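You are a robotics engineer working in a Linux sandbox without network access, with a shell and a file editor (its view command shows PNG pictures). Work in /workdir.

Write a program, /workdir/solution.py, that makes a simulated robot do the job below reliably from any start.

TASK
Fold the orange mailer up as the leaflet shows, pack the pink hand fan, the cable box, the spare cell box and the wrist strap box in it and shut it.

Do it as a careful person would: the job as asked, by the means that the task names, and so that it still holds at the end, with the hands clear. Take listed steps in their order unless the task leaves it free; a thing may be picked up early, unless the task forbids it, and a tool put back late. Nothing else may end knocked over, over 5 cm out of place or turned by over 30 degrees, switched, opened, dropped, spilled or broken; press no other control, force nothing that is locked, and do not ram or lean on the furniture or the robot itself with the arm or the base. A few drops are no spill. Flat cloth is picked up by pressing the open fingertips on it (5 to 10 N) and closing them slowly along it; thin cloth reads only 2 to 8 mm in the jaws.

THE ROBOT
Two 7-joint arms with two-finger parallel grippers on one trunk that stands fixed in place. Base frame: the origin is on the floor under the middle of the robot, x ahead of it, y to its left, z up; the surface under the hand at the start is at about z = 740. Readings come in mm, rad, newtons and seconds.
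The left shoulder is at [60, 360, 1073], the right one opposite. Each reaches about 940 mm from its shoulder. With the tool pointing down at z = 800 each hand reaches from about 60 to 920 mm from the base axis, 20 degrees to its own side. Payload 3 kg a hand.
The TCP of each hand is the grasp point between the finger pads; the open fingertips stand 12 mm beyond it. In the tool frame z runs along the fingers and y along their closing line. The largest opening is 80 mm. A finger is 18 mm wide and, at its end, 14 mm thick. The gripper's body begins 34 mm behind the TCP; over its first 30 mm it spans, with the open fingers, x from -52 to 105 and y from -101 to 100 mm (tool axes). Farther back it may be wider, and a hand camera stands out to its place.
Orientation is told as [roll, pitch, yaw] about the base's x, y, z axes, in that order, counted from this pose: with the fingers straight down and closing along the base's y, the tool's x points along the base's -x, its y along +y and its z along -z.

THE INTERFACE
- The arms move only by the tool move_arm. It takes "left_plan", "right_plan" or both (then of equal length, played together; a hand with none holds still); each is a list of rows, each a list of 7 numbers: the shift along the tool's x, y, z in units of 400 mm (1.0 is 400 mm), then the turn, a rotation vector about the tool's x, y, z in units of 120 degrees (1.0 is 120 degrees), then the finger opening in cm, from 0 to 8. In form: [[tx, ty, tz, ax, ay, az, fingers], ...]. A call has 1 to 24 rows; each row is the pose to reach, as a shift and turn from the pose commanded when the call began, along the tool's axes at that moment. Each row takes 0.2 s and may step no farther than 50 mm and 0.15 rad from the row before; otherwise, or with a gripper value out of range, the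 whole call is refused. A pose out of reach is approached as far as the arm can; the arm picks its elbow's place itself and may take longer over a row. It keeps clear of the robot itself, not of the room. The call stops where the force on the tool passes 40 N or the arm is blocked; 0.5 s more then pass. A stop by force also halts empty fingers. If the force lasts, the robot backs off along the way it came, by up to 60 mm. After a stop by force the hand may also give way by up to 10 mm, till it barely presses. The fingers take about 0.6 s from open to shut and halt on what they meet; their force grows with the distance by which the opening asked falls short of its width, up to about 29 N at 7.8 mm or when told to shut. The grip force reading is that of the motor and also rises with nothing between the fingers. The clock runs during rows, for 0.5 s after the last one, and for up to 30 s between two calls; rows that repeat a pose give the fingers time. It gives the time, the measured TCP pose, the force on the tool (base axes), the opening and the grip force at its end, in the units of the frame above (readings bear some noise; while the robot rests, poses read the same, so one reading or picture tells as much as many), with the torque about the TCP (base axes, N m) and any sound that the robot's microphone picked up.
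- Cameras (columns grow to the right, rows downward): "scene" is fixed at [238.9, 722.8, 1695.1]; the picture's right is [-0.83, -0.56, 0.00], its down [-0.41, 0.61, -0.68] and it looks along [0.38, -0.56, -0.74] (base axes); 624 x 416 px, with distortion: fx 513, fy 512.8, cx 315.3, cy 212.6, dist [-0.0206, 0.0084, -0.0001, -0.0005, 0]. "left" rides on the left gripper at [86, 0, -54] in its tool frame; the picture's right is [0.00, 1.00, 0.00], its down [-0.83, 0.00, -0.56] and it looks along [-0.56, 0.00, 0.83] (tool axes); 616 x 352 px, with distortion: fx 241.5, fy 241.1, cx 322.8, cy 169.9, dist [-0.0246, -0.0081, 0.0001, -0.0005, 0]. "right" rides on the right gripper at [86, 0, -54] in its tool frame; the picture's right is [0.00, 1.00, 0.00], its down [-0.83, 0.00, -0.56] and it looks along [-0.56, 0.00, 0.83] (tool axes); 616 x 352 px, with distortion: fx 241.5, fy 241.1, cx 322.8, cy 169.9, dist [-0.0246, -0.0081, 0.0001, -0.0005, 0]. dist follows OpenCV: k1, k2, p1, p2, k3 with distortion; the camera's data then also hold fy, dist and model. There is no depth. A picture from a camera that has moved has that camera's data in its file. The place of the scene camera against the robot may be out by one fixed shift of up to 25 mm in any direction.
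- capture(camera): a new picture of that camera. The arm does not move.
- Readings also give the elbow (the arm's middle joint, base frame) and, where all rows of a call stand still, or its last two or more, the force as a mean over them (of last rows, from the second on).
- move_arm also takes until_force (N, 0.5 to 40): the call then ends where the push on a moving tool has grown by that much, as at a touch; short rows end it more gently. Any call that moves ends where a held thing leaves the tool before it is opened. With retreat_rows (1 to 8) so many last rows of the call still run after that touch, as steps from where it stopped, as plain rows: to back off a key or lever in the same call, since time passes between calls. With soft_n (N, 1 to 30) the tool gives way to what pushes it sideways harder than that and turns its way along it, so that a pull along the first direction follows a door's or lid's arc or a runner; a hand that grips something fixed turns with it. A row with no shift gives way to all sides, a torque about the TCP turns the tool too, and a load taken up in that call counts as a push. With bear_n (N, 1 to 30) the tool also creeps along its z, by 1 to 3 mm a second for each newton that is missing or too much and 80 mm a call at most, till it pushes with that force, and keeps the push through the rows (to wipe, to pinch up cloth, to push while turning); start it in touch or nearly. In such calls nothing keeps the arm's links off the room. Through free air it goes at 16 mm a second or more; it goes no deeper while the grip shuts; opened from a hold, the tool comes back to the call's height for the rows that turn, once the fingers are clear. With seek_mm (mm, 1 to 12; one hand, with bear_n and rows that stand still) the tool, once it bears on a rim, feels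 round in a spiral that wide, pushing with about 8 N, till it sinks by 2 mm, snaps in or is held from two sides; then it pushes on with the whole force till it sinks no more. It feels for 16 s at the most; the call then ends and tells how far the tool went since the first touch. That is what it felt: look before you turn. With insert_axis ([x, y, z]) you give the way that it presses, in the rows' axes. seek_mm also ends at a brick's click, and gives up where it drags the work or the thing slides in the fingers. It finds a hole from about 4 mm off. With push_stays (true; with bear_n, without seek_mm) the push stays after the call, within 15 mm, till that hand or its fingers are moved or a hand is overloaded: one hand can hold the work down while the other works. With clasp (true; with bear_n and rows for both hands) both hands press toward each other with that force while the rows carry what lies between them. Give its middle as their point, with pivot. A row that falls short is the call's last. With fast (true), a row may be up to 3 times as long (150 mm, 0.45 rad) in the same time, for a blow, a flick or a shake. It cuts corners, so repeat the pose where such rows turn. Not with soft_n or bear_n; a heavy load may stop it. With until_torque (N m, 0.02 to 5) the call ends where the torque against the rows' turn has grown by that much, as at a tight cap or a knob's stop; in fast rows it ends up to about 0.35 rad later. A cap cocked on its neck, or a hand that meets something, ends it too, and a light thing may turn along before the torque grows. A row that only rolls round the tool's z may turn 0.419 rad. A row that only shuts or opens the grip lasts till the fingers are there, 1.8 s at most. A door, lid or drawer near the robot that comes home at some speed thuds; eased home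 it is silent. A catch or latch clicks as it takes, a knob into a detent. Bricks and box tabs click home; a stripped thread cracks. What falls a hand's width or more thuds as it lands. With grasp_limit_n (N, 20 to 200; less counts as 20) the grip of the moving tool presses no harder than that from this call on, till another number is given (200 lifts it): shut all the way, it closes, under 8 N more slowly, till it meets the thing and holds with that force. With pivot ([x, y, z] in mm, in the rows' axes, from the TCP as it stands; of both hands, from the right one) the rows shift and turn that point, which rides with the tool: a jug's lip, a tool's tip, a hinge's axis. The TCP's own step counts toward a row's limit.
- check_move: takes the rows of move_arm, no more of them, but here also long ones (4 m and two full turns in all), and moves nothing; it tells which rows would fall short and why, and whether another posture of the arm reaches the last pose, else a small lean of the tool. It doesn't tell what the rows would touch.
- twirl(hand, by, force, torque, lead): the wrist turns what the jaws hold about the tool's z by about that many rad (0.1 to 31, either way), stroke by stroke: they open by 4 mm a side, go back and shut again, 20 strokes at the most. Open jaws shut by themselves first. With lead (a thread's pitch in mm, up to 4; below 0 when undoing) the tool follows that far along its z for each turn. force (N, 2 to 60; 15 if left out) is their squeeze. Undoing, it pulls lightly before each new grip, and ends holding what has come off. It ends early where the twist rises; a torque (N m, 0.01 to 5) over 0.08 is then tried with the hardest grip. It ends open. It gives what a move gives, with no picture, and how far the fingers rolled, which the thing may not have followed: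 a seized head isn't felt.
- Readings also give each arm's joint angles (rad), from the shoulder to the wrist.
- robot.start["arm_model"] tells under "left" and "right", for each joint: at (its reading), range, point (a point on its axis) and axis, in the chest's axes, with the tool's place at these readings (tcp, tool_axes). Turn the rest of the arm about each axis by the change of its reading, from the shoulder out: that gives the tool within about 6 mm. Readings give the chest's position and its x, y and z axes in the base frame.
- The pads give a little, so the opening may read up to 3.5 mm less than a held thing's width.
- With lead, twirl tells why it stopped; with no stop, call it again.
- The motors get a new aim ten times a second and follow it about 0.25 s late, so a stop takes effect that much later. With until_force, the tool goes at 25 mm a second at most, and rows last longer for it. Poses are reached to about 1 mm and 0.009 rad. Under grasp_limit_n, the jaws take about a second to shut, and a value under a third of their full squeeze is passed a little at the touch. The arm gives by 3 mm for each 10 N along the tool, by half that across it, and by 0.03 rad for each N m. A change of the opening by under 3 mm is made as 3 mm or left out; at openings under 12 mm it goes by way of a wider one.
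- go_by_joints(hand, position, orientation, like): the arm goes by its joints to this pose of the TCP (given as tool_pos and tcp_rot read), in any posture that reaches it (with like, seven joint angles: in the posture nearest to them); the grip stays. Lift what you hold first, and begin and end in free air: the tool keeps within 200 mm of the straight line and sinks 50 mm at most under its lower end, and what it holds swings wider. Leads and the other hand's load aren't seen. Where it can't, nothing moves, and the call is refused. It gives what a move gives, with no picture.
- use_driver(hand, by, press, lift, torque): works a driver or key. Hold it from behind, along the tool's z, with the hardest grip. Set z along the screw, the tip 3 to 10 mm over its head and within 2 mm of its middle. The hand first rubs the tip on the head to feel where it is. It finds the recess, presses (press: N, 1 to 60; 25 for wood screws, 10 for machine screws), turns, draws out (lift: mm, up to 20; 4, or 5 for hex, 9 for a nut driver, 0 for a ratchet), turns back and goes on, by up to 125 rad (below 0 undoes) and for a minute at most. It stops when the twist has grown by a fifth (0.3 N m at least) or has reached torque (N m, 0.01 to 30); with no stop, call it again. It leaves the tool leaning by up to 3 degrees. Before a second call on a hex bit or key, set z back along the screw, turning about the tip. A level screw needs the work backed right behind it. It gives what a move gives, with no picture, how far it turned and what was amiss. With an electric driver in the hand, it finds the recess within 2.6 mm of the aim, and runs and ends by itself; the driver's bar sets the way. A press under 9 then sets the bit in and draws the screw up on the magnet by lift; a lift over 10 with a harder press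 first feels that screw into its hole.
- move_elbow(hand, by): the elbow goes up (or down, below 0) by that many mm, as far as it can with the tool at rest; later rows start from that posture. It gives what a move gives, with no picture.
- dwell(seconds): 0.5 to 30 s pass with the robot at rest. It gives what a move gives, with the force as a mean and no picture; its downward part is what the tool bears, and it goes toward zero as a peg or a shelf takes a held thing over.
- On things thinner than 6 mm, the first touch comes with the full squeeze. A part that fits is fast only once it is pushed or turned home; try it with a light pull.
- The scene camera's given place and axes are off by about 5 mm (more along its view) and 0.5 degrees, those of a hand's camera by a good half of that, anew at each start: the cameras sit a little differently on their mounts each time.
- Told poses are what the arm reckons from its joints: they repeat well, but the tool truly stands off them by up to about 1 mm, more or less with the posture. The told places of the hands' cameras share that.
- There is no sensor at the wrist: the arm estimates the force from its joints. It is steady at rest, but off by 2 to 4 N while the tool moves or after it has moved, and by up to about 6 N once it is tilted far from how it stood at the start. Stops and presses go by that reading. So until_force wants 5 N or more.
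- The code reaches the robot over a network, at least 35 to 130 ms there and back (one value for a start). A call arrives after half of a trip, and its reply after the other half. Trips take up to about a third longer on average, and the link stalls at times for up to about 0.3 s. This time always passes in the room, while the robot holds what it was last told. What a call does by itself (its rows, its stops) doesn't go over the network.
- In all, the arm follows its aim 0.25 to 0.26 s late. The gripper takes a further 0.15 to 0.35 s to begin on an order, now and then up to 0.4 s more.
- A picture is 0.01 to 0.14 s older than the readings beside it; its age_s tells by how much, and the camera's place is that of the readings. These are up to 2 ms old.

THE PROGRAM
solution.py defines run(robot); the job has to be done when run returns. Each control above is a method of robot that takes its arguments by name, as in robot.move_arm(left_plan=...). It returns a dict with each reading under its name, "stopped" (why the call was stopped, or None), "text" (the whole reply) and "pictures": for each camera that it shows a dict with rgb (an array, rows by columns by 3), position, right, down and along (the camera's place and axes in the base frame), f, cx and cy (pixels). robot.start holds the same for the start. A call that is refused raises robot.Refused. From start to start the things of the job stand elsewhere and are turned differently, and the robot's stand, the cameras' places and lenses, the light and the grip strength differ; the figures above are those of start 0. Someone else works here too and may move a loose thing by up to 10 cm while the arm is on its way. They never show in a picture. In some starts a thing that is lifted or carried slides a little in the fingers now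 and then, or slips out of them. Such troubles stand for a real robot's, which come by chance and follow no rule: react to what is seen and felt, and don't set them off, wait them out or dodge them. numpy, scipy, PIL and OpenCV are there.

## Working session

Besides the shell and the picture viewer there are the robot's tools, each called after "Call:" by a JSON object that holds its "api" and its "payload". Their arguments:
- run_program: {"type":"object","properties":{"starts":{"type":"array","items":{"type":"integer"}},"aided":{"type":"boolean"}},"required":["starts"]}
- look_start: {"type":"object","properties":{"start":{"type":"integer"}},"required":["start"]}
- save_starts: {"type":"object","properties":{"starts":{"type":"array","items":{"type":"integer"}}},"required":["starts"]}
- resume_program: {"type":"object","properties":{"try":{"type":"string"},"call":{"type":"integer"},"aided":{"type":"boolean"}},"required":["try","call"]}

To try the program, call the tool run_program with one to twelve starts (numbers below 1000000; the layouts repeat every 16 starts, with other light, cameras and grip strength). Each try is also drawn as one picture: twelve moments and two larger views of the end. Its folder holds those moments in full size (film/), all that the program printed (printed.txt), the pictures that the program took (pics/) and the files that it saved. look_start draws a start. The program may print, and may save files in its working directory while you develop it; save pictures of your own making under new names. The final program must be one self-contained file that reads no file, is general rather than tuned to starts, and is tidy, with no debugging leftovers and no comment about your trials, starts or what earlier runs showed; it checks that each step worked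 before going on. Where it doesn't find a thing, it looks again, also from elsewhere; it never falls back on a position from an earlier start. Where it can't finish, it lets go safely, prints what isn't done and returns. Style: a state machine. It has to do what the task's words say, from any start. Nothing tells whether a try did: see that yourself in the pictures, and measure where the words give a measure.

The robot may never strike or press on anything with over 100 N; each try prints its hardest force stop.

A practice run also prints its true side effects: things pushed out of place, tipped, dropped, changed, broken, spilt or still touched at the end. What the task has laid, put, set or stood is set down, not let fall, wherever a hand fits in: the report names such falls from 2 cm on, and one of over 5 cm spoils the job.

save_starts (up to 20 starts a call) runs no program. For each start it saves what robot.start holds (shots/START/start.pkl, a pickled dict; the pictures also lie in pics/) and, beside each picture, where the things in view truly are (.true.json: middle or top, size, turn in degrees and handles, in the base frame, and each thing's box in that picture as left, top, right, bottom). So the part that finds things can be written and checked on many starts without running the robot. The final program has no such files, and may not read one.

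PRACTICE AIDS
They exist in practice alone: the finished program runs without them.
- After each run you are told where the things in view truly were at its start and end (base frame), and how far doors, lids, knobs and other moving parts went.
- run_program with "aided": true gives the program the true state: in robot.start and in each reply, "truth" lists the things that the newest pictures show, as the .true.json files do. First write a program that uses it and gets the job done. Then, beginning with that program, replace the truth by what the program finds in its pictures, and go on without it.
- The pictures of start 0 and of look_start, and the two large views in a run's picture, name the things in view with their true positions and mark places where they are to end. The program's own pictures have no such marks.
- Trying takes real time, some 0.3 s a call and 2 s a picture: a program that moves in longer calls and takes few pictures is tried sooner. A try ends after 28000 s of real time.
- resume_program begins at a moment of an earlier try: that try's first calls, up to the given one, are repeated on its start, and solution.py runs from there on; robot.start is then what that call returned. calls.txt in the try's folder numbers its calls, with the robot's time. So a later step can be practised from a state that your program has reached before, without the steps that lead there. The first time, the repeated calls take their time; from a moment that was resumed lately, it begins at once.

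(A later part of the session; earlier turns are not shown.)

```bash
cd /workdir && cat dev/fold.py
```

```text
from functools import partial
from contextlib import suppress
from model import *
# ---------------------------------------------------------------- folding
# Poses are given in the mailer's frame, mirrored so that X points to the working hand.
# Card springs back by almost half, so each crease is bent well past square and held.

OUT, REAR = vec(1, 0, 0), vec(0, 1, 0)
WALL, RIM = 76.5, 78.2                       # heights of the front and the side walls
DOUBLE_WALL = 9.4


def leaning(toward, degrees):
    """A finger direction, tipped from straight down."""
    return toward * sind(degrees) - UP * cosd(degrees)


def upright(frame, p, camera=-REAR, gap=80):
    return frame.pose(p, -UP, camera, gap)


def pin_pose(frame, spot, toward, lean, gap):
    """Fingertips on the flat blank, the hand leaning away from the work."""
    return frame.pose((*spot, CARD + 9 * sind(lean)), leaning(toward, lean), -toward, gap)


class Rake:
    """Both fingers side by side, swinging a panel about its crease with their flanks."""

    GAP = 50

    def __init__(self, frame, crease, inward, length):
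        self.frame, self.crease, self.inward, self.length = frame, vec(*crease, 0), inward, length

    def pose(self, u, z, lean=0.0, skew=0.0, roll=0.0):
        """The leading edge of the tips lies u inside the crease and z over the table."""
        Q = turn(UP, skew) @ turn(self.inward, -roll) @ turn(np.cross(self.inward, UP), lean)
        ahead = Q @ self.inward
        return self.frame.pose(self.crease + self.inward * u + UP * z - 9 * ahead, Q @ -UP, -ahead, self.GAP)

    def at(self, angle, lean, depth, push):
        """The pose that holds the panel at this angle, the tips depth mm past its free edge."""
        out, inner = vec(-cosd(angle), sind(angle)), vec(sind(angle), cosd(angle))
        edge = vec(0, CARD / 2) + out * self.length - inner * CARD / 2
        slope = min(lean, 90 - angle)
        return self.pose(*(edge + depth * vec(sind(slope), -cosd(slope)) + push * vec(cosd(lean), sind(lean))), lean)

    def hover(self, z):
        return self.pose(-self.length - 10, z)

    def walk_under(self, arms, push, lean):
        """Get the fingertips lower than the cut edge of a flat panel: one finger lifts the
        edge a little by friction, the other steps in beside it. Returns the shift felt."""
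        hand, inward, u = self.frame.worker, self.frame.direction(self.inward), -self.length
        skew, roll = np.degrees(vec(4.0, 7.0) / (self.GAP + 28))
        arms.go(hand, self.pose(u - 10, 6, 0, skew), step=20)
        idle = arms.force(hand)
        arms.go(hand, [self.pose(u - 10, z, 0, skew) for z in (2, -2)], step=1.2)
        over_table = (arms.force(hand) - idle)[2] > 1.5
        z = floor = arms.pose(hand).p[2] - TABLE_Z - TIP + 0.4 if over_table else 1.4
        arms.go(hand, [self.pose(u - 10, z, 0, skew), self.pose(u - 1, z, 0, skew)], step=2.5)
        u -= 1
        for _ in range(7):
            lack = push + (arms.force(hand) - idle) @ inward
            z -= arms.pose(hand).p[2] - TABLE_Z - TIP - floor
            if lack < 1.0:
                break
            u += min(3.0, lack / 2.2)
            arms.go(hand, self.pose(u, z, 0, skew), step=1.5)
        else:
            raise StepFailed("the fingers found no edge to push on")
        felt = (arms.pose(hand).p - self.pose(-self.length - 1.3, 0).p) @ inward
        arms.go(hand, [self.pose(u, z + 3.5, 0, skew, roll), self.pose(u + 2, z + 3.5, 0, 0, roll),
                       self.pose(u + 0.5, z + 3.5, 0, -skew, roll), self.pose(u + 3, z + 7.5, 0.85 * lean, -skew),
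                       self.pose(u + 4, z + 7.5, lean)], step=2)
        if (idle - arms.force(hand)) @ inward < 0.4 * push:
            raise StepFailed("the edge slipped off the fingers")
        return inward * felt + UP * floor


class Flap:
    """An end panel of the flat blank: it is raked upright and then serves as a handle."""

    def __init__(self, name, crease, length, inset, overbend, seconds, enough):
        self.name, self.crease, self.length, self.inset = name, crease, length, inset
        self.overbend, self.seconds, self.enough = overbend, seconds, enough
        self.inward = -np.sign(crease) * REAR

    def rake(self, frame):
        return Rake(frame, (12, self.crease), self.inward, self.length)

    def raked(self, frame, angle, slack=0.0):
        return self.rake(frame).at(angle, np.interp(angle, [10, 40, 95, 148], [8, 16, 19, 30]),
                                   np.interp(angle, [10, 45, 80], [5, 6, 13]), np.interp(angle, [10, 30], [5, 3]) - slack)

    def pinned(self, frame):
        return pin_pose(frame, (-12, self.crease + self.inward[1] * self.inset), -self.inward, 21, 80)

    def handle(self, frame, camera, angle=93, gap=0):
        rising = UP * sind(angle) - self.inward * cosd(angle)
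        return frame.pose(vec(25, self.crease, CARD / 2) + (self.length - 41) * rising, -rising, camera * OUT, gap)

    def fold(self, scene, frame):
        arms, worker, helper = scene.arms, frame.worker, frame.helper
        rake, pin, angle = self.rake(frame), self.pinned(frame), scene.mailer[self.name]
        start = rake.hover(0) if angle < 10 else self.raked(frame, angle, slack=20)
        arms.together({helper: [pin.at_height(130), pin.at_height(45)], worker: [start.at_height(130), start.moved(40 * UP)]})
        scene.confirm(worker)
        arms.press(helper, pin, 11)
        if angle < 10:
            felt = rake.walk_under(arms, push=12, lean=8)
        else:
            felt = np.zeros(3)
            arms.go(worker, start, step=10)
        angles = [a for a in (*sweep(10, 45, 4), *sweep(45, self.overbend, 7)) if a > angle]
        arms.go(worker, [self.raked(frame, a).moved(felt) for a in angles], step=10)
        arms.wait(self.seconds)
        arms.go(worker, [self.raked(frame, a).moved(felt) for a in sweep(self.overbend, 52, 9)])
        arms.rise(130)


FLAPS = (Flap("front", crease=-69, length=75.6, inset=115, overbend=148, seconds=12, enough=76),
         Flap("tuck", crease=278.7, length=68.6, inset=87, overbend=122, seconds=3, enough=52))


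def slide(scene, flap, camera, frames):
    """Draw the mailer over the table by a raised flap."""
    arms, hand = scene.arms, frames[0].worker
    grip = flap.handle(frames[0], camera, max(scene.mailer[flap.name], 82), 70)
    if scene.mailer["back"] > 35:
        arms.go(hand, grip.moved(frames[0].direction((240, -20, 0))).at_height(170))
    arms.go(hand, [grip.at_height(170), grip.at_height(105)])
    scene.confirm(hand)
    arms.go(hand, grip, step=10)
    arms.jaws(hand, 0)
    if not 1.5 < arms.gap(hand) < 6:
        raise StepFailed("the flap is not in the jaws")
    arms.go(hand, [flap.handle(frame, camera) for frame in frames], step=12, swing=0.06)
    scene.mailer.update(x=frames[-1].x, y=frames[-1].y, yaw=frames[-1].yaw)
    arms.release(hand, 70)
    arms.go(hand, arms.aim[hand].at_height(170), step=25)


def tuck_grip(frame, angle, tuck, gap=0):
    """The hold on the tuck with back wall and lid at one angle; tuck counts from the table."""
    rising = vec(0, cosd(tuck), sind(tuck))
    return frame.pose(vec(-15, 69 + 209.4 * cosd(angle), CARD / 2 + 209.4 * sind(angle)) + 27 * rising, -rising, OUT, gap)


def fold_back_wall(scene, frame):
    """Lift back wall and lid by the tuck, then push them over from behind."""
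    arms, worker, helper = scene.arms, frame.worker, frame.helper

    def behind(radius, angle, gap, lean):
        spot = vec(45, 69, CARD / 2) + turn(OUT, angle) @ vec(0, radius, -CARD / 2)
        return frame.pose(spot, leaning(-REAR, lean), OUT, gap, across=14 + gap / 2)

    def at_root(angle):
        return behind(66, angle, 80, np.interp(angle, [125, 150], [16, 8]))

    pin = pin_pose(frame, (-181, 0), OUT, 26, 60)
    arms.go(helper, [pin.moved(frame.direction((-70, 0, 90))), pin.at_height(40)])
    scene.confirm(worker)
    arms.press(helper, pin, 9)
    angle = scene.mailer["back"]
    if angle < 35:
        grip = tuck_grip(frame, angle, 97, 80)
        arms.go(worker, grip.moved(75 * UP))
        arms.go(worker, grip, step=10)
        arms.jaws(worker, 0)
        if not 1.5 < arms.gap(worker) < 6:
            raise StepFailed("the tuck is not in the jaws")
        arms.go(worker, [tuck_grip(frame, a, np.interp(a, [0, 60, 128], [97, 120, 86])) for a in sweep(angle, 128, 5)])
        arms.wait(3)
        arms.go(worker, [tuck_grip(frame, a, np.interp(a, [68, 100, 128], [70, 98, 86])) for a in sweep(128, 68, 5)])
        arms.release(worker, 50)
        scene.mailer.update(back=62, tuck=2)
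        angle = 62
        arms.go(worker, upright(frame, (0, 203, 263), OUT, 50))
    arms.go(worker, [behind(305, angle - 4.5, 0, 0), behind(270, angle - 7, 0, 0)])
    arms.go(worker, [behind(np.interp(a, [60, 110], [258, 250]), a, np.interp(a, [70, 120], [0, 80]),
                            np.interp(a, [60, 125], [0, 16])) for a in sweep(angle - 7, 125, 6)])
    arms.go(worker, [behind(r, 125, 80, 16) for r in sweep(250, 66, 20)] + [at_root(a) for a in sweep(125, 150, 3)])
    arms.wait(12)
    arms.go(worker, [at_root(a) for a in sweep(150, 125, 5)] + [behind(r, 125, 80, 16) for r in sweep(66, 250, 25)]
            + [behind(250, a, 80, np.interp(a, [90, 125], [0, 16])) for a in sweep(125, 78, 6)])
    arms.together({worker: [arms.aim[worker].moved(60 * UP), upright(frame, (250, 60, 300), OUT)],
                   helper: [pin.moved(frame.direction((-20, 0, 30))), pin.moved(frame.direction((-90, 0, 110)))]})


def clamp_pose(frame, lift, gap):
    """The helper's hold on the front wall: in the jaws, its top edge under the palm."""
    return frame.pose((-84.5, -69, WALL - 43 + lift), leaning(OUT, 7), -OUT, gap)


def take_clamp(scene, frame):
    arms, helper = scene.arms, frame.helper
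    arms.go(helper, [upright(frame, (-240, -75, 170), -OUT, 50), clamp_pose(frame, 70, 50)])
    scene.confirm(frame.worker)
    arms.go(helper, clamp_pose(frame, 12, 50), step=12)
    arms.swing_elbow(helper, -26)
    arms.jaws(helper, 14)
    arms.go(helper, clamp_pose(frame, 1, 14), step=3)
    arms.jaws(helper, 0)
    if not 1.5 < arms.gap(helper) < 6:
        raise StepFailed("the front wall is not in the jaws")
    arms.bear_down(helper, clamp_pose(frame, 0, 0), 9)


def drop_clamp(arms, frame):
    arms.jaws(frame.helper, 30)
    arms.go(frame.helper, clamp_pose(frame, 6, 30))
    arms.release(frame.helper)
    arms.swing_elbow(frame.helper, 60)
    arms.go(frame.helper, [clamp_pose(frame, 70, 30), upright(frame, (-240, -75, 170), -OUT, 30)])


def ear_pose(frame, end, angle, slack=0.0):
    """The inner face of one finger on an ear; end is 1 for the back ear and -1 for the front."""
    def along(a):
        return vec(cosd(a), -end * sind(a), 0)

    heading = np.clip(angle, -18 if end > 0 else 35, 90)
    roll = np.interp(angle, [0, 20, 45, 80, 120], [27, 22, 16, 15, 13] if end > 0 else [0, 0, 0, 0, 10])
    gap = np.interp(angle, [0, 40, 90], [80, 80, 18] if end > 0 else [48, 36, 18])
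    radius = np.interp(angle, [0, 35, 90, 125], [47 if end > 0 else 54, 47, 46, 53])
    Q = turn(OUT, np.interp(angle, [0, 30], [0, 7]) * (end > 0)) @ turn(REAR, roll)
    spot = vec(110, end * 71, 42) + radius * along(angle) + (CARD / 2 + slack) * along(angle - 90) + 9 * along(heading)
    return frame.pose(spot - gap / 2 * Q @ along(heading - 90), Q @ -UP, Q @ along(heading) * end, gap)


def fold_ears(scene, frame):
    """Turn the two ears of one side in, the back one first."""
    arms, worker = scene.arms, frame.worker
    take_clamp(scene, frame)
    for end, angle, slack, approach in ((1, -18, 16, [(40, 0, 60), (40, 0, 0)]), (-1, 0, 26, [(0, 0, 45)])):
        start = ear_pose(frame, end, angle, slack)
        arms.go(worker, [start.moved(frame.direction(shift)) for shift in approach] + [start], step=25)
        arms.go(worker, [ear_pose(frame, end, a) for a in sweep(angle - 5, 146, 8)], step=13)
        arms.wait(8)
        arms.go(worker, [ear_pose(frame, end, a) for a in sweep(146, 72, 10)] + [ear_pose(frame, end, 72).moved(45 * UP)])
    arms.go(worker, upright(frame, (240, -60, 130), gap=30))
    drop_clamp(arms, frame)


def side_pose(frame, x, z, gap, roll=0.0, pitch=5.0):
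    """The jaws across a side wall, with the inner corner of the outer fingertip at x, z."""
    Q = turn(OUT, pitch) @ turn(REAR, roll)
    return frame.pose(vec(x, 0, z) - Q @ OUT * gap / 2, Q @ -UP, Q @ -REAR, gap)


def latch_side(arms, frame, gaps=(8.5, 7.5, 9.2, 8, 7, 9.4), bias=1.0, depth=11):
    """Pinch the rolled wall upright and press it down with the palm. Tells whether its tabs clicked."""
    worker, clicks = frame.worker, arms.clicks
    pinch = side_pose(frame, 114.7, 36.5, DOUBLE_WALL)
    # The box jerks as the wall snaps in, so the helper gives it play.
    loose = clamp_pose(frame, 7, 6.5).moved(frame.direction(1.5 * REAR))
    arms.jaws(frame.helper, loose.gap)
    for gap in gaps:
        with suppress(StepFailed):           # the wall is still in the jaws, so the work can go on
            arms.go(frame.helper, loose, step=4)
            for _ in range(5):
                arms.go(worker, [pinch.opened(4)] * 5, step=2)
                if arms.gap(worker) < DOUBLE_WALL + 0.3:
                    break
                arms.jaws(worker, arms.gap(worker) + 5)
            arms.jaws(worker, gap)
            arms.bear_down(worker, pinch.opened(gap).moved(frame.direction(bias * OUT)), depth)
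            # Rocking lets the pinched wall slide between the pads.
            arms.go(worker, [arms.aim[worker].turned(REAR, a) for a in (2.5, -2.5, 2.5, -2.5, 0)], swing=0.03)
            if arms.clicks > clicks:
                break
    return arms.clicks > clicks


def fold_side(scene, frame):
    """Raise a side wall, roll it over the ears and press its tabs home. Tells whether they clicked."""
    arms, worker = scene.arms, frame.worker
    rake, hand = Rake(frame, (113.2, 0), -OUT, 155), partial(side_pose, frame)

    def raked(angle):
        return rake.at(angle, np.interp(angle, [4, 15, 40], [10, 25, 36]), np.interp(angle, [4, 20, 35], [5, 23, 28]), 4)

    def raising(angle):
        return hand(113.2 + 151 * cosd(angle) - np.interp(angle, [20, 80], [5, 2]), 151 * sind(angle) - 20.5,
                    np.interp(angle, [30, 70], [80, 45]), np.interp(angle, [20, 80], [14, 10]), np.interp(angle, [20, 80], [0, 5]))

    def on_inner_wall(bend, distance):
        rim = vec(113.2 - 6.6 * sind(bend / 2), 76.7 + 6.6 * cosd(bend / 2))
        return rim + distance * vec(-sind(bend), cosd(bend)) + CARD / 2 * vec(cosd(bend), sind(bend))

    def astride(inner_x, z, outer_x, roll):
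        gap = (outer_x - inner_x) / cosd(roll)
        return hand(outer_x, z - gap * sind(roll), gap, roll)

    def rolling(bend):
        distance = min(np.interp(bend, [80, 130], [52, 62]), 41 / max(sind(bend - 90), 0.1))
        return astride(*on_inner_wall(bend, distance), np.interp(bend, [78, 95, 110], [134, 130, 115.5]),
                       np.interp(bend, [100, 135], [10, 0]))

    take_clamp(scene, frame)
    creases = [(name, frame.side) for name in SIDE_WALL[:3]]

    def edge_height():
        return np.dot((75.2, 6.6, 73.7), sind(np.cumsum([scene.mailer[name] for name in creases])))

    curl = scene.mailer[creases[1]] + scene.mailer[creases[2]]
    if edge_height() < 42 and curl < 60:
        arms.go(worker, rake.hover(40))
        if edge_height() < 13:
            felt = rake.walk_under(arms, push=6, lean=10)
        else:
            felt = np.zeros(3)
            arms.go(worker, rake.pose(-165, 5, 10), step=6)
        arms.go(worker, [raked(a).moved(felt) for a in (*sweep(4, 24, 2.5), *sweep(24, 58, 5))])
        arms.wait(2)
        arms.go(worker, [raked(a).moved(felt) for a in sweep(58, 15, 8)] + [rake.pose(-175, 40), rake.pose(-175, 100)])
        scene.glance(worker, dict(zip(creases, (19, 6, 7))))
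        if edge_height() < 42:
            raise StepFailed("the side wall has not risen")
    if curl < 60:
        arms.go(worker, [hand(285, 100, 80, 14, 0), hand(285, 35, 80, 14, 0)])
        arms.go(worker, [raising(a) for a in sweep(20, 95, 5)])
        arms.go(worker, [hand(*on_inner_wall(bend, 44), 34, 10) for bend in sweep(15, 88, 7)])
        x, z = on_inner_wall(88, 44)
        arms.go(worker, hand(x, z, 0, 10))
        arms.go(worker, [astride(x + 3 + t * (54 - x), z + 16, x + 3 + t * (131 - x), 10) for t in np.linspace(0, 1, 7)])
        arms.go(worker, [rolling(bend) for bend in sweep(76, 112, 4)])
    else:
        arms.go(worker, [hand(215, 130, 80, 40), hand(200, 48, 80, 40)], step=25)
        arms.go(worker, [hand(114.7 + 64 * cosd(a), max(48, 64 * sind(a)), 80, 40) for a in sweep(30, 90, 6)], step=8)
    arms.go(worker, [rolling(bend) for bend in (*sweep(108, 136, 4), *sweep(136, 156, 2.5))], step=8)
    arms.go(worker, hand(115, 36, 18), step=3)
    latched = latch_side(arms, frame)
    arms.go(worker, hand(114.7, 40, 7.5).opened(36), step=5)
    arms.release(worker, 36)
    arms.go(worker, [arms.aim[worker].moved(70 * UP), upright(frame, (280, -30, 150), gap=36)])
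    drop_clamp(arms, frame)
    return latched


def fold_wing(scene, frame):
    """Poke a wing of the upright lid forward while the helper's palm holds the box down."""
    arms, worker, helper = scene.arms, frame.worker, frame.helper

    def poking(angle, slack=0.0):
        x = 102.3 + 48 * cosd(angle) + CARD / 2 * sind(angle)
        y = 69 - 48 * sind(angle) + CARD / 2 * cosd(angle) + slack + np.interp(angle, [80, 100], [14, 0])
        gap = max(0, 73 - y)
        return frame.pose((x, y + gap / 2, 157), leaning(-OUT, 78), -UP, gap)

    out, aside = frame.direction(OUT), upright(frame, (280, 0, 170), OUT, 0)
    way = [upright(frame, p) for p in ((-290, -50, 130), (-2, -87, WALL + 29), (-2, -84, WALL - 31))]
    arms.together({helper: way[:2], worker: [aside, poking(0, 18).moved(50 * out)]})
    scene.confirm(helper)
    arms.together({helper: way[2], worker: poking(0, 18)}, step=15)
    arms.press(helper, upright(frame, (-2, -81, WALL - 46)), 10)
    arms.go(worker, [poking(a) for a in sweep(-5, 146, 6)])
    arms.wait(10)
    arms.go(worker, [poking(a) for a in sweep(146, 100, 10)] + [poking(100).moved(100 * out)])
    arms.together({worker: aside, helper: way[1::-1]})


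def ray(slope):
    """The direction of a lid that rises at this slope from its hinge."""
    return vec(0, -cosd(slope), sind(slope))


def ridge(slope, x=-25):
    """A point on the crease between lid and tuck."""
    return vec(x, 69, WALL) + 134.7 * ray(slope)


def hold_box(scene, frame):
    """Lay the helper's fingertips on a side wall, just outside the lid's swing. Returns the way back."""
    arms, helper = scene.arms, frame.helper
    hold = frame.pose((-109.5 - scene.hold_trim, -5, RIM + 9), leaning(OUT, 82), UP, 80)
    way = [upright(frame, (-300, -20, 200)), upright(frame, (-280, 0, 170), OUT), hold.moved(frame.direction((-60, 0, 40)))]
    arms.go(helper, way)
    scene.confirm(frame.worker)
    arms.go(helper, [hold.moved(frame.direction((-20, 0, 15))), hold.moved(12 * UP)], step=15)
    arms.press(helper, hold, 10)
    return way[::-1]


def reopen_lid(scene, frame):
    """Lift a lid whose tuck has missed the box, with a finger under the tuck."""
    arms, worker = scene.arms, frame.worker

    def under_tuck(slope, x=76):
        return frame.pose(ridge(slope, x) + 5 * ray(slope) + 46 * ray(slope - 90), leaning(-OUT, 78), UP, 0)

    way_back, slope = hold_box(scene, frame), max(90 - scene.mailer["lid"], 25)
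    way = [upright(frame, (300, -20, 200), gap=0), upright(frame, (280, 0, 200), -OUT, 0)]
    arms.go(worker, [*way, under_tuck(slope, 150)])
    arms.go(worker, under_tuck(slope), step=10)
    arms.go(worker, [under_tuck(a) for a in sweep(slope, 112, 4)])
    arms.wait(6)
    arms.go(worker, [under_tuck(a) for a in sweep(112, 60, 6)] + [under_tuck(60, 170)], step=20)
    arms.together({worker: way[::-1], frame.helper: way_back})


def shut_lid(scene, frame):
    """Crease the tuck, lower the lid, steer the tuck in behind the front wall and press the lid home."""
    arms, worker, helper = scene.arms, frame.worker, frame.helper

    def fork(tuck, gap, radius=27):
        return frame.pose(ridge(slope) + radius * ray(slope - tuck), -ray(slope - tuck), OUT, gap)

    def lowering(slope):
        spot = ridge(slope) - np.interp(slope, [30, 80], [21, 12]) * ray(slope) + CARD / 2 * ray(slope + 90)
        return frame.pose(spot, leaning(-REAR, np.interp(slope, [30, 80], [30, 8])), OUT, 0, across=14)

    def astride(slope, tuck, gap=None):
        """One fingertip on the lid and the other on the tuck."""
        on_lid = ridge(slope) - 35 * ray(slope) + CARD / 2 * ray(slope + 90)
        span = ridge(slope) + 44 * ray(slope - tuck) + CARD / 2 * ray(slope - tuck + 90) - on_lid
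        gap = gap or np.linalg.norm(span)
        return frame.pose(on_lid, np.cross(OUT, span), OUT, gap, across=-gap / 2)

    slope, tuck = 90 - scene.mailer["lid"], scene.mailer["tuck"]
    way_back = hold_box(scene, frame)
    if slope > 70:
        arms.go(worker, [upright(frame, (260, 60, 315), OUT), fork(tuck, 80, 95)])
        arms.go(worker, fork(tuck, 80), step=15)
        arms.jaws(worker, 5)
        arms.go(worker, [fork(a, 5) for a in sweep(tuck, 100, 5)])
        arms.wait(8)
        arms.go(worker, [fork(a, 5) for a in sweep(100, 58, 7)])
        arms.jaws(worker, 30)
        arms.go(worker, [fork(58, 30, 90), fork(20, 30, 90)])
    arms.go(worker, [lowering(slope + 10).moved(40 * UP), lowering(slope + 10)])
    try:
        arms.go(worker, [lowering(a) for a in sweep(slope + 10, 30, 4)], until_force=14)
    except StepFailed:                       # a wing has come down on the helper's fingers
        scene.hold_trim = min(scene.hold_trim + 2, 4)
        raise
    arms.jaws(worker, 78)
    arms.go(worker, [astride(30, 0, 78), astride(35, 40)], step=12)
    arms.go(worker, [astride(35, a) for a in sweep(40, 112, 4.5)])
    if arms.force(helper)[2] < 8:
        scene.hold_trim = max(scene.hold_trim - 2, -4)
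        raise StepFailed("the box is no longer held")
    arms.go(worker, [astride(a, 112) for a in sweep(35, 25, 1.5)])
    arms.go(worker, [astride(24, a) for a in sweep(112, 50, 8)])
    arms.go(worker, [astride(a, 2 * a, 70) for a in sweep(24, 1, 1.5)])
    arms.go(worker, arms.aim[worker].moved(-9 * UP), step=1.5)
    arms.wait(12)
    arms.go(worker, arms.aim[worker].moved(30 * UP), step=5)
    arms.together({worker: arms.aim[worker].moved(80 * UP), helper: way_back})
```

```bash
cd /workdir && cat dev/job.py
```

```text
from contextlib import suppress
from collections import Counter
from functools import partial
from pack import *
# ---------------------------------------------------------------- the state machine


class Job:
    """Each state is a method that returns the next one. After every piece of hand work
    comes `check`, which looks at the mailer, and `choose`, which goes by what was seen."""

    TRIES = 8

    def __init__(self, robot):
        self.arms = Arms(robot)
        self.scene = Scene(self.arms)
        self.station = None
        self.expected, self.tries = {}, Counter()

    def run(self, state):
        while state:
            try:
                state = state()
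            except (StepFailed, self.arms.robot.Refused) as trouble:
                print("Backing off:", trouble)
                state = self.recover

    def attempt(self, state, subject, *details):
        self.tries[state, subject] += 1
        return partial(state, subject, *details) if self.tries[state, subject] <= self.TRIES else self.give_up

    def with_room(self, zone, frames, *work):
        """That piece of work, or first the clearing away of goods that lie in its zone."""
        for name in Planner(self.scene).in_the_way(zone, frames):
            return self.attempt(self.clear_away, name, [(zone, frames)])
        return self.attempt(*work)

    def astray(self):
        """Whether the mailer needs bringing to the station; once a wing is in, its handle is out of reach."""
        mailer = self.scene.mailer
        mark, play, spin = (250 * REAR, 15, 9) if mailer["back"] < 35 else (MIDDLE, 45, 14)
        shift = np.linalg.norm(mailer.frame().point(mark) - self.station.point(mark))
        wings_in = max(mailer["wing", side] for side in SIDES) > 30
        return not wings_in and (shift > play or abs(wrap(mailer["yaw"] - self.station.yaw)) > spin)

    def survey(self):
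        self.scene.survey()
        self.station = Planner(self.scene).station()
        return self.check

    def check(self):
        self.scene.track(self.expected)
        self.expected = {}
        return self.choose

    def choose(self):
        scene, mailer = self.scene, self.scene.mailer
        if scene.missing():
            return self.attempt(self.search_goods, len(scene.packed))
        planner = Planner(scene)
        flat = [flap for flap in FLAPS if mailer[flap.name] < flap.enough and mailer["back"] < 35]
        for spare, flap, side in product((12, -12, -30) if len(flat) == 2 else (12,), flat, SIDES):
            if planner.can_fold(flap, mailer.frame(side), spare):
                return self.with_room(flap_zone(mailer, flap), [mailer.frame()], self.raise_flap, flap, side)
        if flat or self.astray():
            goals = planner.place_to_fold(flat[0], self.station) if flat else [self.station]
            handles = [flap for flap in FLAPS if flap not in flat] if mailer["back"] < 35 else FLAPS[:1]
            flap, camera, frames = planner.route(handles, goals)
            return self.with_room(slide_zone(mailer, flap), frames, self.move_mailer, flap, camera, frames)
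        ears = [s for s in SIDES if min(mailer["front ear", s], mailer["back ear", s]) < 55 and mailer["outer", s] < 15]
        if mailer["back"] < 77 and len(ears) == 2:
            return self.with_room(STATION_ZONE, [self.station], self.raise_back, self.station.side)
        for side in ears:
            return self.attempt(self.turn_ears, side)
        for side in set(SIDES) - scene.latched:
            return self.attempt(self.lock_side, side)
        for name, good in scene.packed.items():
            if isinstance(good, Fan) and len(scene.packed) == 1 and mailer.frame().local(good.frame().origin)[1] < 20:
                return self.attempt(self.stow_fan, name)
        grips = {name: planner.grip(name)[1] for name in GOODS if name in scene.goods}
        for name, grip in grips.items():
            if grip:
                return self.attempt(self.pack, name) if grip.packs else self.attempt(self.clear_away, name, [])
        if grips:
            return self.give_up
        if mailer["lid"] > 83:
            return None
        for side in SIDES:
            if mailer["wing", side] < 68 and mailer["lid"] < 20:
                return self.attempt(self.turn_wing, side)
        slope = 90 - mailer["lid"]
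        if slope < 50 and (ridge(slope) + 68.6 * ray(slope - mailer["tuck"]))[1] < -80:
            return self.attempt(self.reopen, self.station.side)
        return self.attempt(self.shut, self.station.side)

    def search_goods(self, _):
        scene = self.scene
        if len(scene.latched) == 2:
            self.arms.go("right", upright(scene.mailer.frame(), (270, -50, 200), OUT))
            look_inside(scene, "right")
        scene.find_goods(scene.wide_views())
        return self.check

    def clear_away(self, name, claims):
        park(self.scene, name, claims + [(STATION_ZONE, [self.station]), (card_zone(self.scene.mailer), [self.scene.mailer.frame()])])
        return self.check

    def raise_flap(self, flap, side):
        self.expected = {flap.name: flap.enough + 10}
        flap.fold(self.scene, self.scene.mailer.frame(side))
        return self.check

    def move_mailer(self, flap, camera, frames):
        slide(self.scene, flap, camera, frames)
        return self.check

    def raise_back(self, side):
        self.expected = {"back": 85, "lid": 1, "tuck": 3}
        fold_back_wall(self.scene, self.scene.mailer.frame(side))
        return self.check

    def turn_ears(self, side):
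        fold_ears(self.scene, self.scene.mailer.frame(side))
        self.expected = {("back ear", side): 79, ("front ear", side): 79}
        return self.check

    def lock_side(self, side):
        self.expected = {(name, side): 90 for name in SIDE_WALL}
        if fold_side(self.scene, self.scene.mailer.frame(side)):
            self.scene.latched.add(side)
        return self.check

    def pack(self, name):
        put_in = pack_fan if isinstance(GOODS[name], Fan) else pack_carton
        look_inside(self.scene, put_in(self.scene, name))
        return self.check

    def stow_fan(self, name):
        look_inside(self.scene, push_fan_back(self.scene, self.scene.packed[name]))
        return self.check

    def turn_wing(self, side):
        self.expected = {("wing", side): 82}
        fold_wing(self.scene, self.scene.mailer.frame(side))
        return self.check

    def shut(self, side):
        self.expected = {"lid": 90, "tuck": 90, ("wing", 1): 90, ("wing", -1): 90}
        shut_lid(self.scene, self.scene.mailer.frame(side))
        return self.check

    def reopen(self, side):
        self.expected = {"lid": 8}
        reopen_lid(self.scene, self.scene.mailer.frame(side))
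        return self.check

    def recover(self):
        self.tries[self.recover] += 1
        if self.tries[self.recover] > 5 * self.TRIES:
            return self.give_up
        self.arms.back_off()
        self.scene.rest()
        return self.check if self.scene.mailer else self.survey

    def give_up(self):
        scene, undone = self.scene, []
        if len(scene.latched) < 2:
            undone.append("the mailer is not folded up")
        undone += [f"the {name} is not packed" for name in GOODS if name not in scene.packed]
        print("Not done:", ", ".join(undone + ["the mailer is not shut"]))
        with suppress(StepFailed, self.arms.robot.Refused):
            self.arms.back_off()


def run(robot):
    job = Job(robot)
    job.run(job.survey)
```

```bash
cd /workdir && cat dev/scene.py dev/pack.py dev/wrap.py dev/exp_latch.py dev/latch.py
```

```text
from itertools import cycle
from sight import *
from fold import *


class Scene:
    """What the robot knows of the table, and the looks that keep it true."""

    def __init__(self, arms):
        self.arms = arms
        self.mounts = {hand: np.zeros(6) for hand in HANDS}
        self.middle = Frame(500, 0, -90)
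        self.viewpoints = cycle([(0, 0), (110, 0), (50, 70), (170, 40)])
        self.mailer = self.ground = None
        self.goods, self.packed, self.latched = {}, {}, set()
        self.hold_trim = 0                   # how much farther out than it looks the held wall was felt to be

    def view(self, hand):
        return View(self.arms.robot.capture(camera=hand)["pictures"][hand], self.arms.pose(hand), self.mounts[hand])

    def both_sides(self, spot, fingers, camera):
        return {frame.worker: frame.pose(spot, fingers, camera, 80) for frame in map(self.middle.on, SIDES)}

    def flanking(self, y):
        """High on either side of the mailer, the cameras on it."""
        return self.both_sides((300, y, 260), leaning(-OUT, 15), OUT)

    def rest(self):
        self.arms.together(self.flanking(20))
        for hand, pose in self.flanking(20).items():
            self.arms.unwind(hand, pose)

    def views_from(self, poses):
        self.arms.together({hand: [pose, pose] for hand, pose in poses.items()})
        self.arms.true_aims()
        return [self.view(hand) for hand in poses]

    def wide_views(self):
        """Pictures of the whole table, taken from other places each time."""
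        x, y = next(self.viewpoints)
        return (self.views_from(self.both_sides((230 + x, y - 100, 330), -UP, -REAR)) + self.views_from(self.flanking(20))
                + self.views_from(self.both_sides((250 + x, y + 60, 330), -UP, REAR)))

    def survey(self):
        """Find the flat blank, true the cameras on it, and find the goods and the free table."""
        views = self.wide_views()
        blank = Mailer(dict.fromkeys(PANELS, 0.0), colour="orange", x=self.middle.x + 40, y=self.middle.y, yaw=0)
        blank = fit(views, search_place(views, blank, 294, 180))
        blank = fit(views, blank, mounts=list(self.mounts.values()), searches=(6, 4, 3, 3))
        if agreement(views, blank) < 0.9:
            raise StepFailed("no flat mailer is in sight")
        self.find_goods(views)
        self.ground = Ground(views[:2] + views[4:], [blank, *self.goods.values()])
        self.goods = {name: good for name, good in self.goods.items() if self.on_table(good.frame().origin)}
        self.mailer = blank

    def on_table(self, point):
        return self.ground.bears(point) if self.ground else 200 < point[0] < 920 and abs(point[1]) < 700

    def on_bare_table(self, point):
        return self.on_table(point) and not (self.ground and self.ground.is_covered(point))

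    def missing(self):
        return [name for name in GOODS if name not in self.goods and name not in self.packed]

    def find_goods(self, views):
        for name in self.missing():
            found = find_good(views, GOODS[name], self.on_bare_table) or find_good(views, GOODS[name], self.on_table)
            if found:
                self.goods[name] = found

    def follow(self, hand, name):
        """Look at one of the goods from close by. Returns how far it is from where it was thought to be."""
        views, before = [self.view(hand)], self.goods.pop(name)
        there = before.frame().origin
        nearby = find_good(views, GOODS[name], lambda p: self.on_bare_table(p) and np.linalg.norm(p - there) < 170, whole=False)
        found = max(fit(views, before, searches=(8, 5, 3, 3)), nearby or before, key=lambda good: agreement(views, good, 10))
        if agreement(views, found, 10) < 0.65:
            raise StepFailed(f"the {name} is no longer there")
        self.goods[name] = found
        return np.linalg.norm(found.frame().origin - there)

    def track(self, expected):
        """Look at the mailer from rest; expected holds the likely angles of the creases just worked on."""
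        self.middle = Frame(np.clip(self.mailer["x"], 470, 580), np.clip(self.mailer["y"], -110, 60), -90)
        views = self.views_from(self.flanking(-90)) if self.mailer.but(expected)["back"] > 35 else []
        self.rest()
        views = [view.ignore(self.packed.values()) for view in views + self.views_from(self.flanking(20))]
        self.mailer = locate_mailer(views, self.mailer, expected)
        self.latched = {side for side in self.latched if self.mailer["outer", side] > 78}
        self.mailer.update({(name, side): 90 for name in SIDE_WALL for side in self.latched})

    def glance(self, hand, expected):
        """Measure some creases of the mailer while it is held fast."""
        seen = refit_mailer([self.view(hand)], self.mailer.but(expected), expected)
        self.mailer.update({name: seen[name] for name in expected})

    def confirm(self, hand):
        """Make sure, just before touching it, that the mailer is still where it was."""
        views = [self.view(hand).ignore(self.packed.values())]
        shift = fit(views, self.mailer).frame().origin - self.mailer.frame().origin
        if np.linalg.norm(shift) > 9 or agreement(views, self.mailer, 30) < 0.75:
            raise StepFailed("the mailer has been moved")
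from plan import *
# ---------------------------------------------------------------- packing
# The gripper is as wide as the box, so it leans to bring its fingertips down to the floor.

SLOTS = {"spare cell box": (-66, -21, 21.5), "cable box": (-13, -24, 11), "wrist strap box": (47, -29, -16)}


def take(scene, name, packing):
    """Grip one of the goods, looking at it on the way down. Returns the hand, the grip and its pose."""
    arms, lift, looks = scene.arms, 90, 0
    while True:
        hand, grip, pose = Planner(scene).grip(name)
        if not grip or packing and not grip.packs:
            raise StepFailed(f"the hand can't get at the {name}")
        if not lift:
            break
        if looks == 0:
            arms.go(hand, pose.at_height(200))
        if lift > 50:
            arms.go(hand, arms.aim[hand].at_height(pose.p[2] - TABLE_Z + lift))
        arms.go(hand, [pose.moved(lift * UP)] * 3, step=25)
        looks += 1
        if looks > 7:
            raise StepFailed(f"the {name} does not keep its place")
        lift = 90 if scene.follow(hand, name) > 8 else 36 if lift > 50 else 0
    arms.go(hand, pose.moved(32 * UP))
    arms.go(hand, pose, until_force=8)
    arms.jaws(hand, grip.squeeze)
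    if not arms.holds(hand) or abs(arms.gap(hand) - grip.width) > 4:
        raise StepFailed(f"the {name} is not in the jaws")
    arms.trails[hand] = [arms.aim[hand]]
    return hand, grip, arms.aim[hand]


def let_go(arms, hand, grip):
    arms.trails.clear()
    arms.jaws(hand, grip.width + 6)
    arms.go(hand, arms.aim[hand].moved(-24 * arms.aim[hand].R[:, 2]), step=6)
    arms.go(hand, arms.aim[hand].at_height(135), step=20)


def park(scene, name, claims):
    """Set one of the goods down where it is out of the way."""
    arms = scene.arms
    hand, grip, pose = take(scene, name, packing=False)
    place, there = Planner(scene).parking(name, hand, pose, claims)
    del scene.goods[name]
    arms.go(hand, [pose.moved(40 * UP), there.moved(40 * UP), there.moved(12 * UP)], step=18)
    arms.go(hand, there.moved(UP), step=3)
    let_go(arms, hand, grip)
    scene.goods[name] = place


def carry_to(arms, hand, frame, pose):
    """Take the load round the upright lid and in over a side wall."""
    lifted = arms.aim[hand].at_height(pose.p[2] - TABLE_Z)
    way = [upright(frame, (330 * MIRROR[hand], y, pose.p[2] - TABLE_Z - 7), frame.axes.T @ pose.R[:, 0], pose.gap)
           for y in (frame.local(lifted.p)[1], -50)]
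    arms.go(hand, [lifted, *way, pose], step=25)


def pack_fan(scene, name):
    arms = scene.arms
    hand, grip, _ = take(scene, name, packing=True)
    frame = scene.mailer.frame(-MIRROR[hand])
    del scene.goods[name]

    def over_box(y, z, gap=0):
        Q = turn(OUT, 12) @ turn(REAR, 8)
        return frame.pose((-15, y, z), Q @ -UP, Q @ -OUT, gap)

    carry_to(arms, hand, frame.on(1), over_box(-42, 135))
    arms.go(hand, [over_box(-23, 125), over_box(-22, 90)], step=10)
    arms.go(hand, over_box(-22, 48), step=4)
    arms.trails.clear()
    arms.jaws(hand, 26)
    arms.wait(0.5)
    arms.go(hand, over_box(-22, 70, 26), step=5)
    arms.go(hand, [over_box(-30, 100, 26), over_box(-60, 130, 26)])
    return hand


def push_fan_back(scene, fan):
    """Slide the fan against the back wall, which leaves the front of the box to the cartons."""
    arms = scene.arms
    frame = scene.mailer.frame(1 if cosd(fan["yaw"] - scene.mailer["yaw"]) > 0 else -1)
    way = [upright(frame, p, gap=50) for p in ((290, -50, 150), (-15, -52, 120))]
    arms.go(frame.worker, way)
    arms.go(frame.worker, upright(frame, (-15, -52, 36), gap=50), step=9)
    arms.go(frame.worker, upright(frame, (-15, 12, 36), gap=50), step=6)
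    arms.go(frame.worker, [upright(frame, p, gap=50) for p in ((-15, 0, 36), (-15, -10, 130))], step=20)
    return frame.worker


def pack_carton(scene, name):
    arms, frame = scene.arms, scene.mailer.frame()
    hand, grip, _ = take(scene, name, packing=True)
    x, y, roll = SLOTS[name]
    del scene.goods[name]

    def over_slot(z):
        return frame.pose((x, y, z), leaning(-OUT, roll), -REAR, grip.squeeze)

    floor = CARD + 1.5 + grip.tips[2] * cosd(roll) + grip.width / 2 * abs(sind(roll))
    carry_to(arms, hand, frame, over_slot(floor + 95))
    arms.go(hand, over_slot(floor + 25), step=12)
    arms.go(hand, over_slot(floor), step=4)
    let_go(arms, hand, grip)
    return hand


def look_inside(scene, hand):
    """Take stock of the open box."""
    frame = scene.mailer.frame(MIRROR[hand])
    scene.arms.go(hand, Pose(frame.point((0, -50, 150)), scene.arms.aim[hand].R, 80))
    views = scene.views_from({hand: upright(frame, (15, -50, 140), OUT)})
    scene.packed = {}
    for name in GOODS.keys() - scene.goods.keys():
        found = find_good(views, GOODS[name].but({"z": CARD}), lambda p: (np.abs(frame.local(p)[:2]) < (105, 68)).all(),
                          whole=False, least=0.4)
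        if found:
            scene.packed[name] = found
    scene.arms.go(hand, upright(frame, (270, -50, 200), OUT))
"debug wrapper: logs calls and truth, saves views and job states"
import sys,time,json
sys.path.insert(0,'/workdir/dev')
import job as J, scene as S, motion
from dbg import *
from shots import true_mailer,fine_mailer,NAMES,TN
from functools import partial
OPT=dict(fix=False,stop=None,resume=None,maxrec=4)
def nm(k): return short(TN[k])
class DScene(S.Scene):
    def view(s,hand):
        spy=s.arms.robot; r=spy.capture(camera=hand); p=dict(r['pictures'][hand]); s.fresh=getattr(s,'fresh',set())|{t['name'] for t in r.get('truth') or []}; t=s.arms.pose(hand)
        pickle.dump(dict({k:v for k,v in p.items() if k!='rgb'},png=cv2.imencode('.png',p['rgb'])[1],cam=hand,T=dict(spy.T),fresh={t['name'] for t in r.get('truth') or []},tool=(t.p,t.R,t.gap),mount=s.mounts[hand].copy(),tag=sys._getframe(1).f_code.co_name if 'views_from' not in (sys._getframe(1).f_code.co_name,sys._getframe(2).f_code.co_name) else '',state=spy.state,
            mailer=dict(s.mailer or {}),expected=getattr(s,'exp',None)),open(f'view{spy.n:03d}.pkl','wb'))
        return S.View(p,t,s.mounts[hand])
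    def track(s,expected):
        s.exp=dict(expected); s.fresh=set(); spy=s.arms.robot
        vf=s.views_from; keep=[]; s.views_from=lambda p:keep.append(vf(p)) or keep[-1]
        try: super().track(expected)
        finally: s.exp=None; del s.views_from
        m=s.mailer; o=f"  seen {m['x']:.0f},{m['y']:.0f},{m['yaw']:.0f} agree {S.agreement(sum(keep,[]),m,30):.2f} "
        if 'orange mailer' in spy.T:
            t=true_mailer(spy.T); t.update({k:np.nan for k in TN if 'orange mailer '+TN[k] not in s.fresh}); e=[m['x']-t['x'],m['y']-t['y'],wrap(m['yaw']-t['yaw'])]
            o+='err %.1f,%.1f,%.1f '%tuple(e)+' '.join(f"{nm(k)}={m[k]:.0f}/{t[k]:.0f}" for k in TN if k in expected or abs(m[k]-t[k])>12)
            if OPT['fix']:
                if np.hypot(*e[:2])>3.5 or abs(e[2])>1.5: m.update({k:t[k] for k in S.PLACE}); o+=' FIXPOSE'
                for k in TN:
                    if (m[k] or k in expected) and abs(m[k]-t[k])>14: m[k]=t[k]; o+=' FIX'+nm(k)
        else: o+=' '.join(f"{nm(k)}={m[k]:.0f}" for k in expected)
        for n,g in s.packed.items(): o+=f" {n[:4]}{np.round(m.frame().local(g.frame().origin)[:2]).astype(int).tolist()}" if 'pack' in spy.state or 'stow' in spy.state else ''
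        print(o,file=spy.f,flush=True)
import pack
_c=pack.carry_to
def carry_to(arms,hand,frame,pose):
    _c(arms,hand,frame,pose); DJob.me.scene.view(hand)
pack.carry_to=carry_to
import cv2
class DJob(J.Job):
    def __init__(s,robot):
        super().__init__(robot); s.scene=DScene(s.arms); DJob.me=s
    def run(s,state):
        spy=s.arms.robot; rec=0
        while state:
            name=getattr(state,'func',state).__name__; a=getattr(state,'args',())
            label=name+(f"({getattr(a[0],'name',a[0])})" if a else '')
            if name=='choose':
                sc=s.scene; pickle.dump(dict(scene={k:v for k,v in vars(sc).items() if k!='arms'},job={k:v for k,v in vars(s).items() if k not in('arms','scene','tries')},aim=s.arms.aim),open(f'state{spy.n:03d}.pkl','wb'))
            elif name!='check': print(f"## {spy.n} {label} t={s.arms.reading['clock']:.0f}",file=spy.f,flush=True)
            if name not in('check','choose'): spy.state=label
            if OPT['stop'] and label.startswith(OPT['stop']): return
            try: state=state()
            except (StepFailed,spy.Refused) as e:
                print(f'## FAIL {label}: {e}',file=spy.f,flush=True); print('FAIL',label,str(e)[:70]); state=s.recover; rec+=1
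                if rec>OPT['maxrec']: return
        print('## end',spy.n,file=spy.f,flush=True)
def run(robot):
    spy=Spy(robot); spy.Refused=robot.Refused; spy.state=''; job=DJob(spy)
    if OPT['resume']:
        tr,n=OPT['resume']; d=pickle.load(open(f'/workdir/runs/{tr}/state{n:03d}.pkl','rb')); spy.n=n
        vars(job.scene).update(d['scene']); vars(job).update(d['job']); job.arms.aim=d['aim']
        return job.run(job.choose)
    job.run(job.survey)
from wrap import *
import fold
def mk(tr,n,side,**kw):
    def run(robot):
        spy=Spy(robot); d=pickle.load(open(f'/workdir/runs/{tr}/state{n:03d}.pkl','rb')); fr=d['scene']['mailer'].frame(side)
        arms=Arms(spy); arms.aim[fr.worker]=fold.side_pose(fr,115,36,18); arms.aim[fr.helper]=fold.clamp_pose(fr,7,6.5).moved(fr.direction(1.5*fold.REAR))
        print(fold.latch_side(arms,fr,**kw))
    return run
import glob,re,sys
for f in sorted(sum([glob.glob(f'/workdir/runs/{a}*/log.txt') for a in sys.argv[1:]],[])):
    A={};st='';o='';on=False
    for l in open(f):
        if l.startswith('## '): 
            st=l; on=False; done=False
            continue
        A.update({k:int(v) for k,v in re.findall(r' (\w+)=(-?\d+)(?= |$)',l)})
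        m=re.search(r'lock_side\((-?1)\)',st)
        if not m or done: continue
        S,h=('R','r') if m[1]=='1' else ('L','l')
        p=re.search(h+r'\[(\S+?),\S+?,(\S+?)\]F\[\S+?,\S+?,(\S+?)\]g(\d+)',l)
        if not p: continue
        if not on and 98<abs(float(p[1]))<112 and float(p[2])<53: on=True; o+=f'\n   {S} B{A.get("B")}:'; last=None; n0=int(l.split()[0])
        if on:
            s=f'{A.get(S+"top")}/{A.get(S+"in")}'+('P' if int(p[3])>12 else '')
            if s!=last: o+=' '+s
            last=s
            if 'click' in l: o+=f' CLICK@{int(l.split()[0])-n0}'; done=True
    print(f.split('/')[-2],o)
```

```bash
cd /workdir && ls runs | tail -12; cat runs/075*/log.txt | cut -c1-200 | tail -70; cat dev/dbg.py | sed -n 40,90p
```

```text
071_start57
072_start64
072_start66
072_start72
072_start73
072_start74
072_start78
072_start79
072_start84
073_start78
074_start78
075_start78
0  l[-104.8,-0.0,49.6]F[3,-1,5]g22 r[85.6,-68.9,52.0]F[-2,-1,-1]g6 M[446,-32,741]-91t0 F=89 Lbe=90 Lfe=90 Lin=65 Lout=89 Ltop=98 Rbe=90 Rfe=90 Rin=91 Rout=90 Rtop=89 rsw17
1  r[85.6,-68.7,52.0]F[-2,-2,-1]g6  rsw17
2  r[85.6,-68.7,52.0]F[-2,-2,-1]g6  rsw17
3  l[-104.9,-0.3,49.9]F[4,1,4]g20 M[446,-28,741]-91t0 Lin=70 Ltop=94
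4  l[-103.6,-0.2,48.0]F[2,0,2]g26 M[446,-27,741]-91t0 Lin=64 Ltop=96
5  l[-104.0,0.4,48.5]F[0,2,2]g20 Lin=75 Ltop=90
6  l[-102.9,0.3,48.5]F[1,1,1]g26 M[446,-26,741]-91t0 Lin=68 Ltop=91
7  l[-105.3,0.4,48.7]F[1,1,4]g19 M[446,-28,741]-91t0 Lin=79 Ltop=87
8  l[-103.8,-0.4,48.1]F[1,0,1]g25 M[446,-26,741]-91t0 Lin=73 Ltop=88
9  l[-105.3,0.1,48.4]F[0,0,3]g18 M[446,-28,741]-91t0 Lin=86 Lout=90 Ltop=81
10  l[-104.4,-0.0,48.3]F[0,0,-1]g24 M[446,-27,741]-91t0 Lin=78 Lout=89 Ltop=84
11  l[-106.1,0.0,49.0]F[0,0,2]g18 M[446,-29,741]-91t0 Lin=87 Lout=90 Ltop=81
12  l[-104.7,-0.2,48.2]F[2,-1,0]g23 M[446,-28,741]-91t0 Lin=80 Lout=89 Ltop=83
13  l[-106.2,-0.3,48.5]F[0,0,2]g17 M[446,-29,741]-91t0 Lin=89 Lout=90 Ltop=79
14  l[-107.3,-0.7,48.3]F[2,-1,26]g17 Lin=91
15  l[-107.6,-0.8,46.2]F[0,4,20]g16 Lin=95 Ltop=76
16  r[88.8,-68.3,52.4]F[-2,0,1]g6  rsw17
17  l[-107.6,-0.6,48.7]F[-1,0,0]g15 M[446,-30,743]-91t0 Lin=98 Ltop=74
18  l[-105.7,-0.5,48.6]F[0,0,0]g20 M[446,-28,741]-91t0 Lin=88 Lout=89 Ltop=78
19  l[-107.7,-0.5,48.8]F[0,1,2]g14 M[446,-30,741]-91t0 Lin=98 Lout=90 Ltop=73
20  l[-105.6,-0.4,48.7]F[0,-1,1]g20 M[446,-28,741]-91t0 Lin=89 Lout=89 Ltop=77
21  l[-107.5,-0.3,49.0]F[0,-1,1]g14 M[446,-30,741]-91t0 Lin=100 Lout=90 Ltop=72
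22  l[-105.5,-0.2,48.6]F[1,0,1]g20 M[446,-28,741]-91t0 Lin=91 Lout=89 Ltop=76
23  l[-107.6,-0.2,49.1]F[-1,0,1]g14 M[446,-30,741]-91t0 Lin=100 Lout=90 Ltop=72
24  l[-105.4,0.2,48.0]F[1,0,0]g19 M[446,-28,741]-91t0 Lin=90 Lout=89 Ltop=77
25  l[-107.4,-0.2,48.8]F[-1,0,2]g13 M[446,-30,741]-91t0 Lin=103 Lout=90 Ltop=71
26  l[-106.5,-0.4,48.8]F[1,-1,0]g18 M[446,-29,741]-91t0 Lin=92 Lout=89 Ltop=76
27  l[-107.7,-0.4,49.0]F[0,0,1]g14 M[446,-30,741]-91t0 Lin=101 Lout=90 Ltop=72
28  l[-108.5,-0.5,47.1]F[0,2,22]g13 Lin=103
29  l[-108.6,-0.3,47.2]F[-1,3,22]g13 
30  r[87.8,-68.4,52.5]F[-2,0,1]g6  rsw17
31  l[-110.0,-0.7,47.9]F[0,0,0]g9.4 M[447,-33,741]-91t0 Lin=107 Ltop=73
32  l[-110.2,0.2,48.4]F[0,0,-1]g9.2 M[446,-33,741]-91t0 
33  l[-110.6,-0.7,46.2]F[-1,2,21]g9.4 M[446,-32,741]-91t0 Lin=101 Ltop=79
34  l[-110.4,-1.0,45.7]F[0,3,18]g9.4 Lin=96 Ltop=84 !heard: click,click
            for i,q in enumerate(r[h+'_joint angles']):
                lo,hi=LIM[i]
                if min(q-lo,hi-q)<0.12 or (i==2 and abs(q)>1.7): o+=f' {h[0]}J{i+1}={q:.2f}'
        for h in hands:
            w=swivel(r,h)
            if abs(w)>12: o+=f' {h[0]}sw{w:.0f}'
        if not 'jf' in vars(s): s.jf=open('joints.txt','w')
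        print(s.n,*[f"{h[0]} {np.round(r[h+'_joint angles'],2).tolist()} {swivel(r,h):.0f}" for h in HANDS],file=s.jf,flush=True)
        o+=' '.join(' !'+l[:150] for l in r['text'].split('\n') if l and not l.startswith(STD))
        print(o.replace(', ',','),file=s.f,flush=True)
    def __getattr__(s,name):
        def call(**kw):
            if name=='move_arm': s.clear(kw)
            r=getattr(s.r,name)(**kw); s.n+=1
            if 'left_tool_pos' in r: s.last=r
            if name!='check_move': s.note(r,name,[h for h in HANDS if h+'_plan' in kw or kw.get('hand')==h] or HANDS)
            return r
        return call
    def frame(s):
        m=s.T['orange mailer']; return Frame(*m['centre'][:2],m['yaw'])
    def clear(s,kw):
        n=len(kw.get('left_plan') or kw.get('right_plan')); best=(1e9,''); low=(1e9,''); sp=1e9
        for i in sorted(set(list(range(0,n,2))+[n-1])):
            P={}
            for h in HANDS:
                R=Rotation.from_euler('xyz',s.last[h+'_tcp_rot']).as_matrix()@TOOL_DOWN; p=np.array(s.last[h+'_tool_pos']); g=s.last[h+'_grip_width']
                if h+'_plan' in kw:
                    w=np.array(kw[h+'_plan'][i]); p=p+R@w[:3]*400; R=R@Rotation.from_rotvec(w[3:6]*np.radians(120)).as_matrix(); g=w[6]*10
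                    low=min(low,shape.lowest(Pose(p,R,g))); sp=min(sp,spare_reach(h,Pose(p,R,g)))
                P[h]=Pose(p,R,g)
            best=min(best,shape.between(P['left'],P['right']))
        if best[0]<15: s.warn+=f' HH{best[0]:.0f}:{best[1]}'
        if low[0]<12: s.warn+=f' LOW{low[0]:.0f}:{low[1]}'
        if sp<25: s.warn+=f' REACH{sp:.0f}'
import pickle,os
class DArms(Arms):
    """keeps the aims per call so that a try can be resumed at any moment"""
    def __init__(s,spy,tr=None,call=0):
        super().__init__(spy); s.base=call; s.hist={}
        f=f'/workdir/runs/{tr}/aims.pkl'
        if tr and os.path.exists(f):
            s.hist={k:v for k,v in pickle.load(open(f,'rb')).items() if k<=call}
            if s.hist: s.aim={h:Pose(*v) for h,v in s.hist[max(s.hist)].items()}
    def _play(s,rows,options):
        r=super()._play(rows,options)
        s.hist[s.base+s.robot.n]={h:(a.p,a.R,a.gap) for h,a in s.aim.items()}
        pickle.dump(s.hist,open('aims.pkl','wb'))
        return r
```

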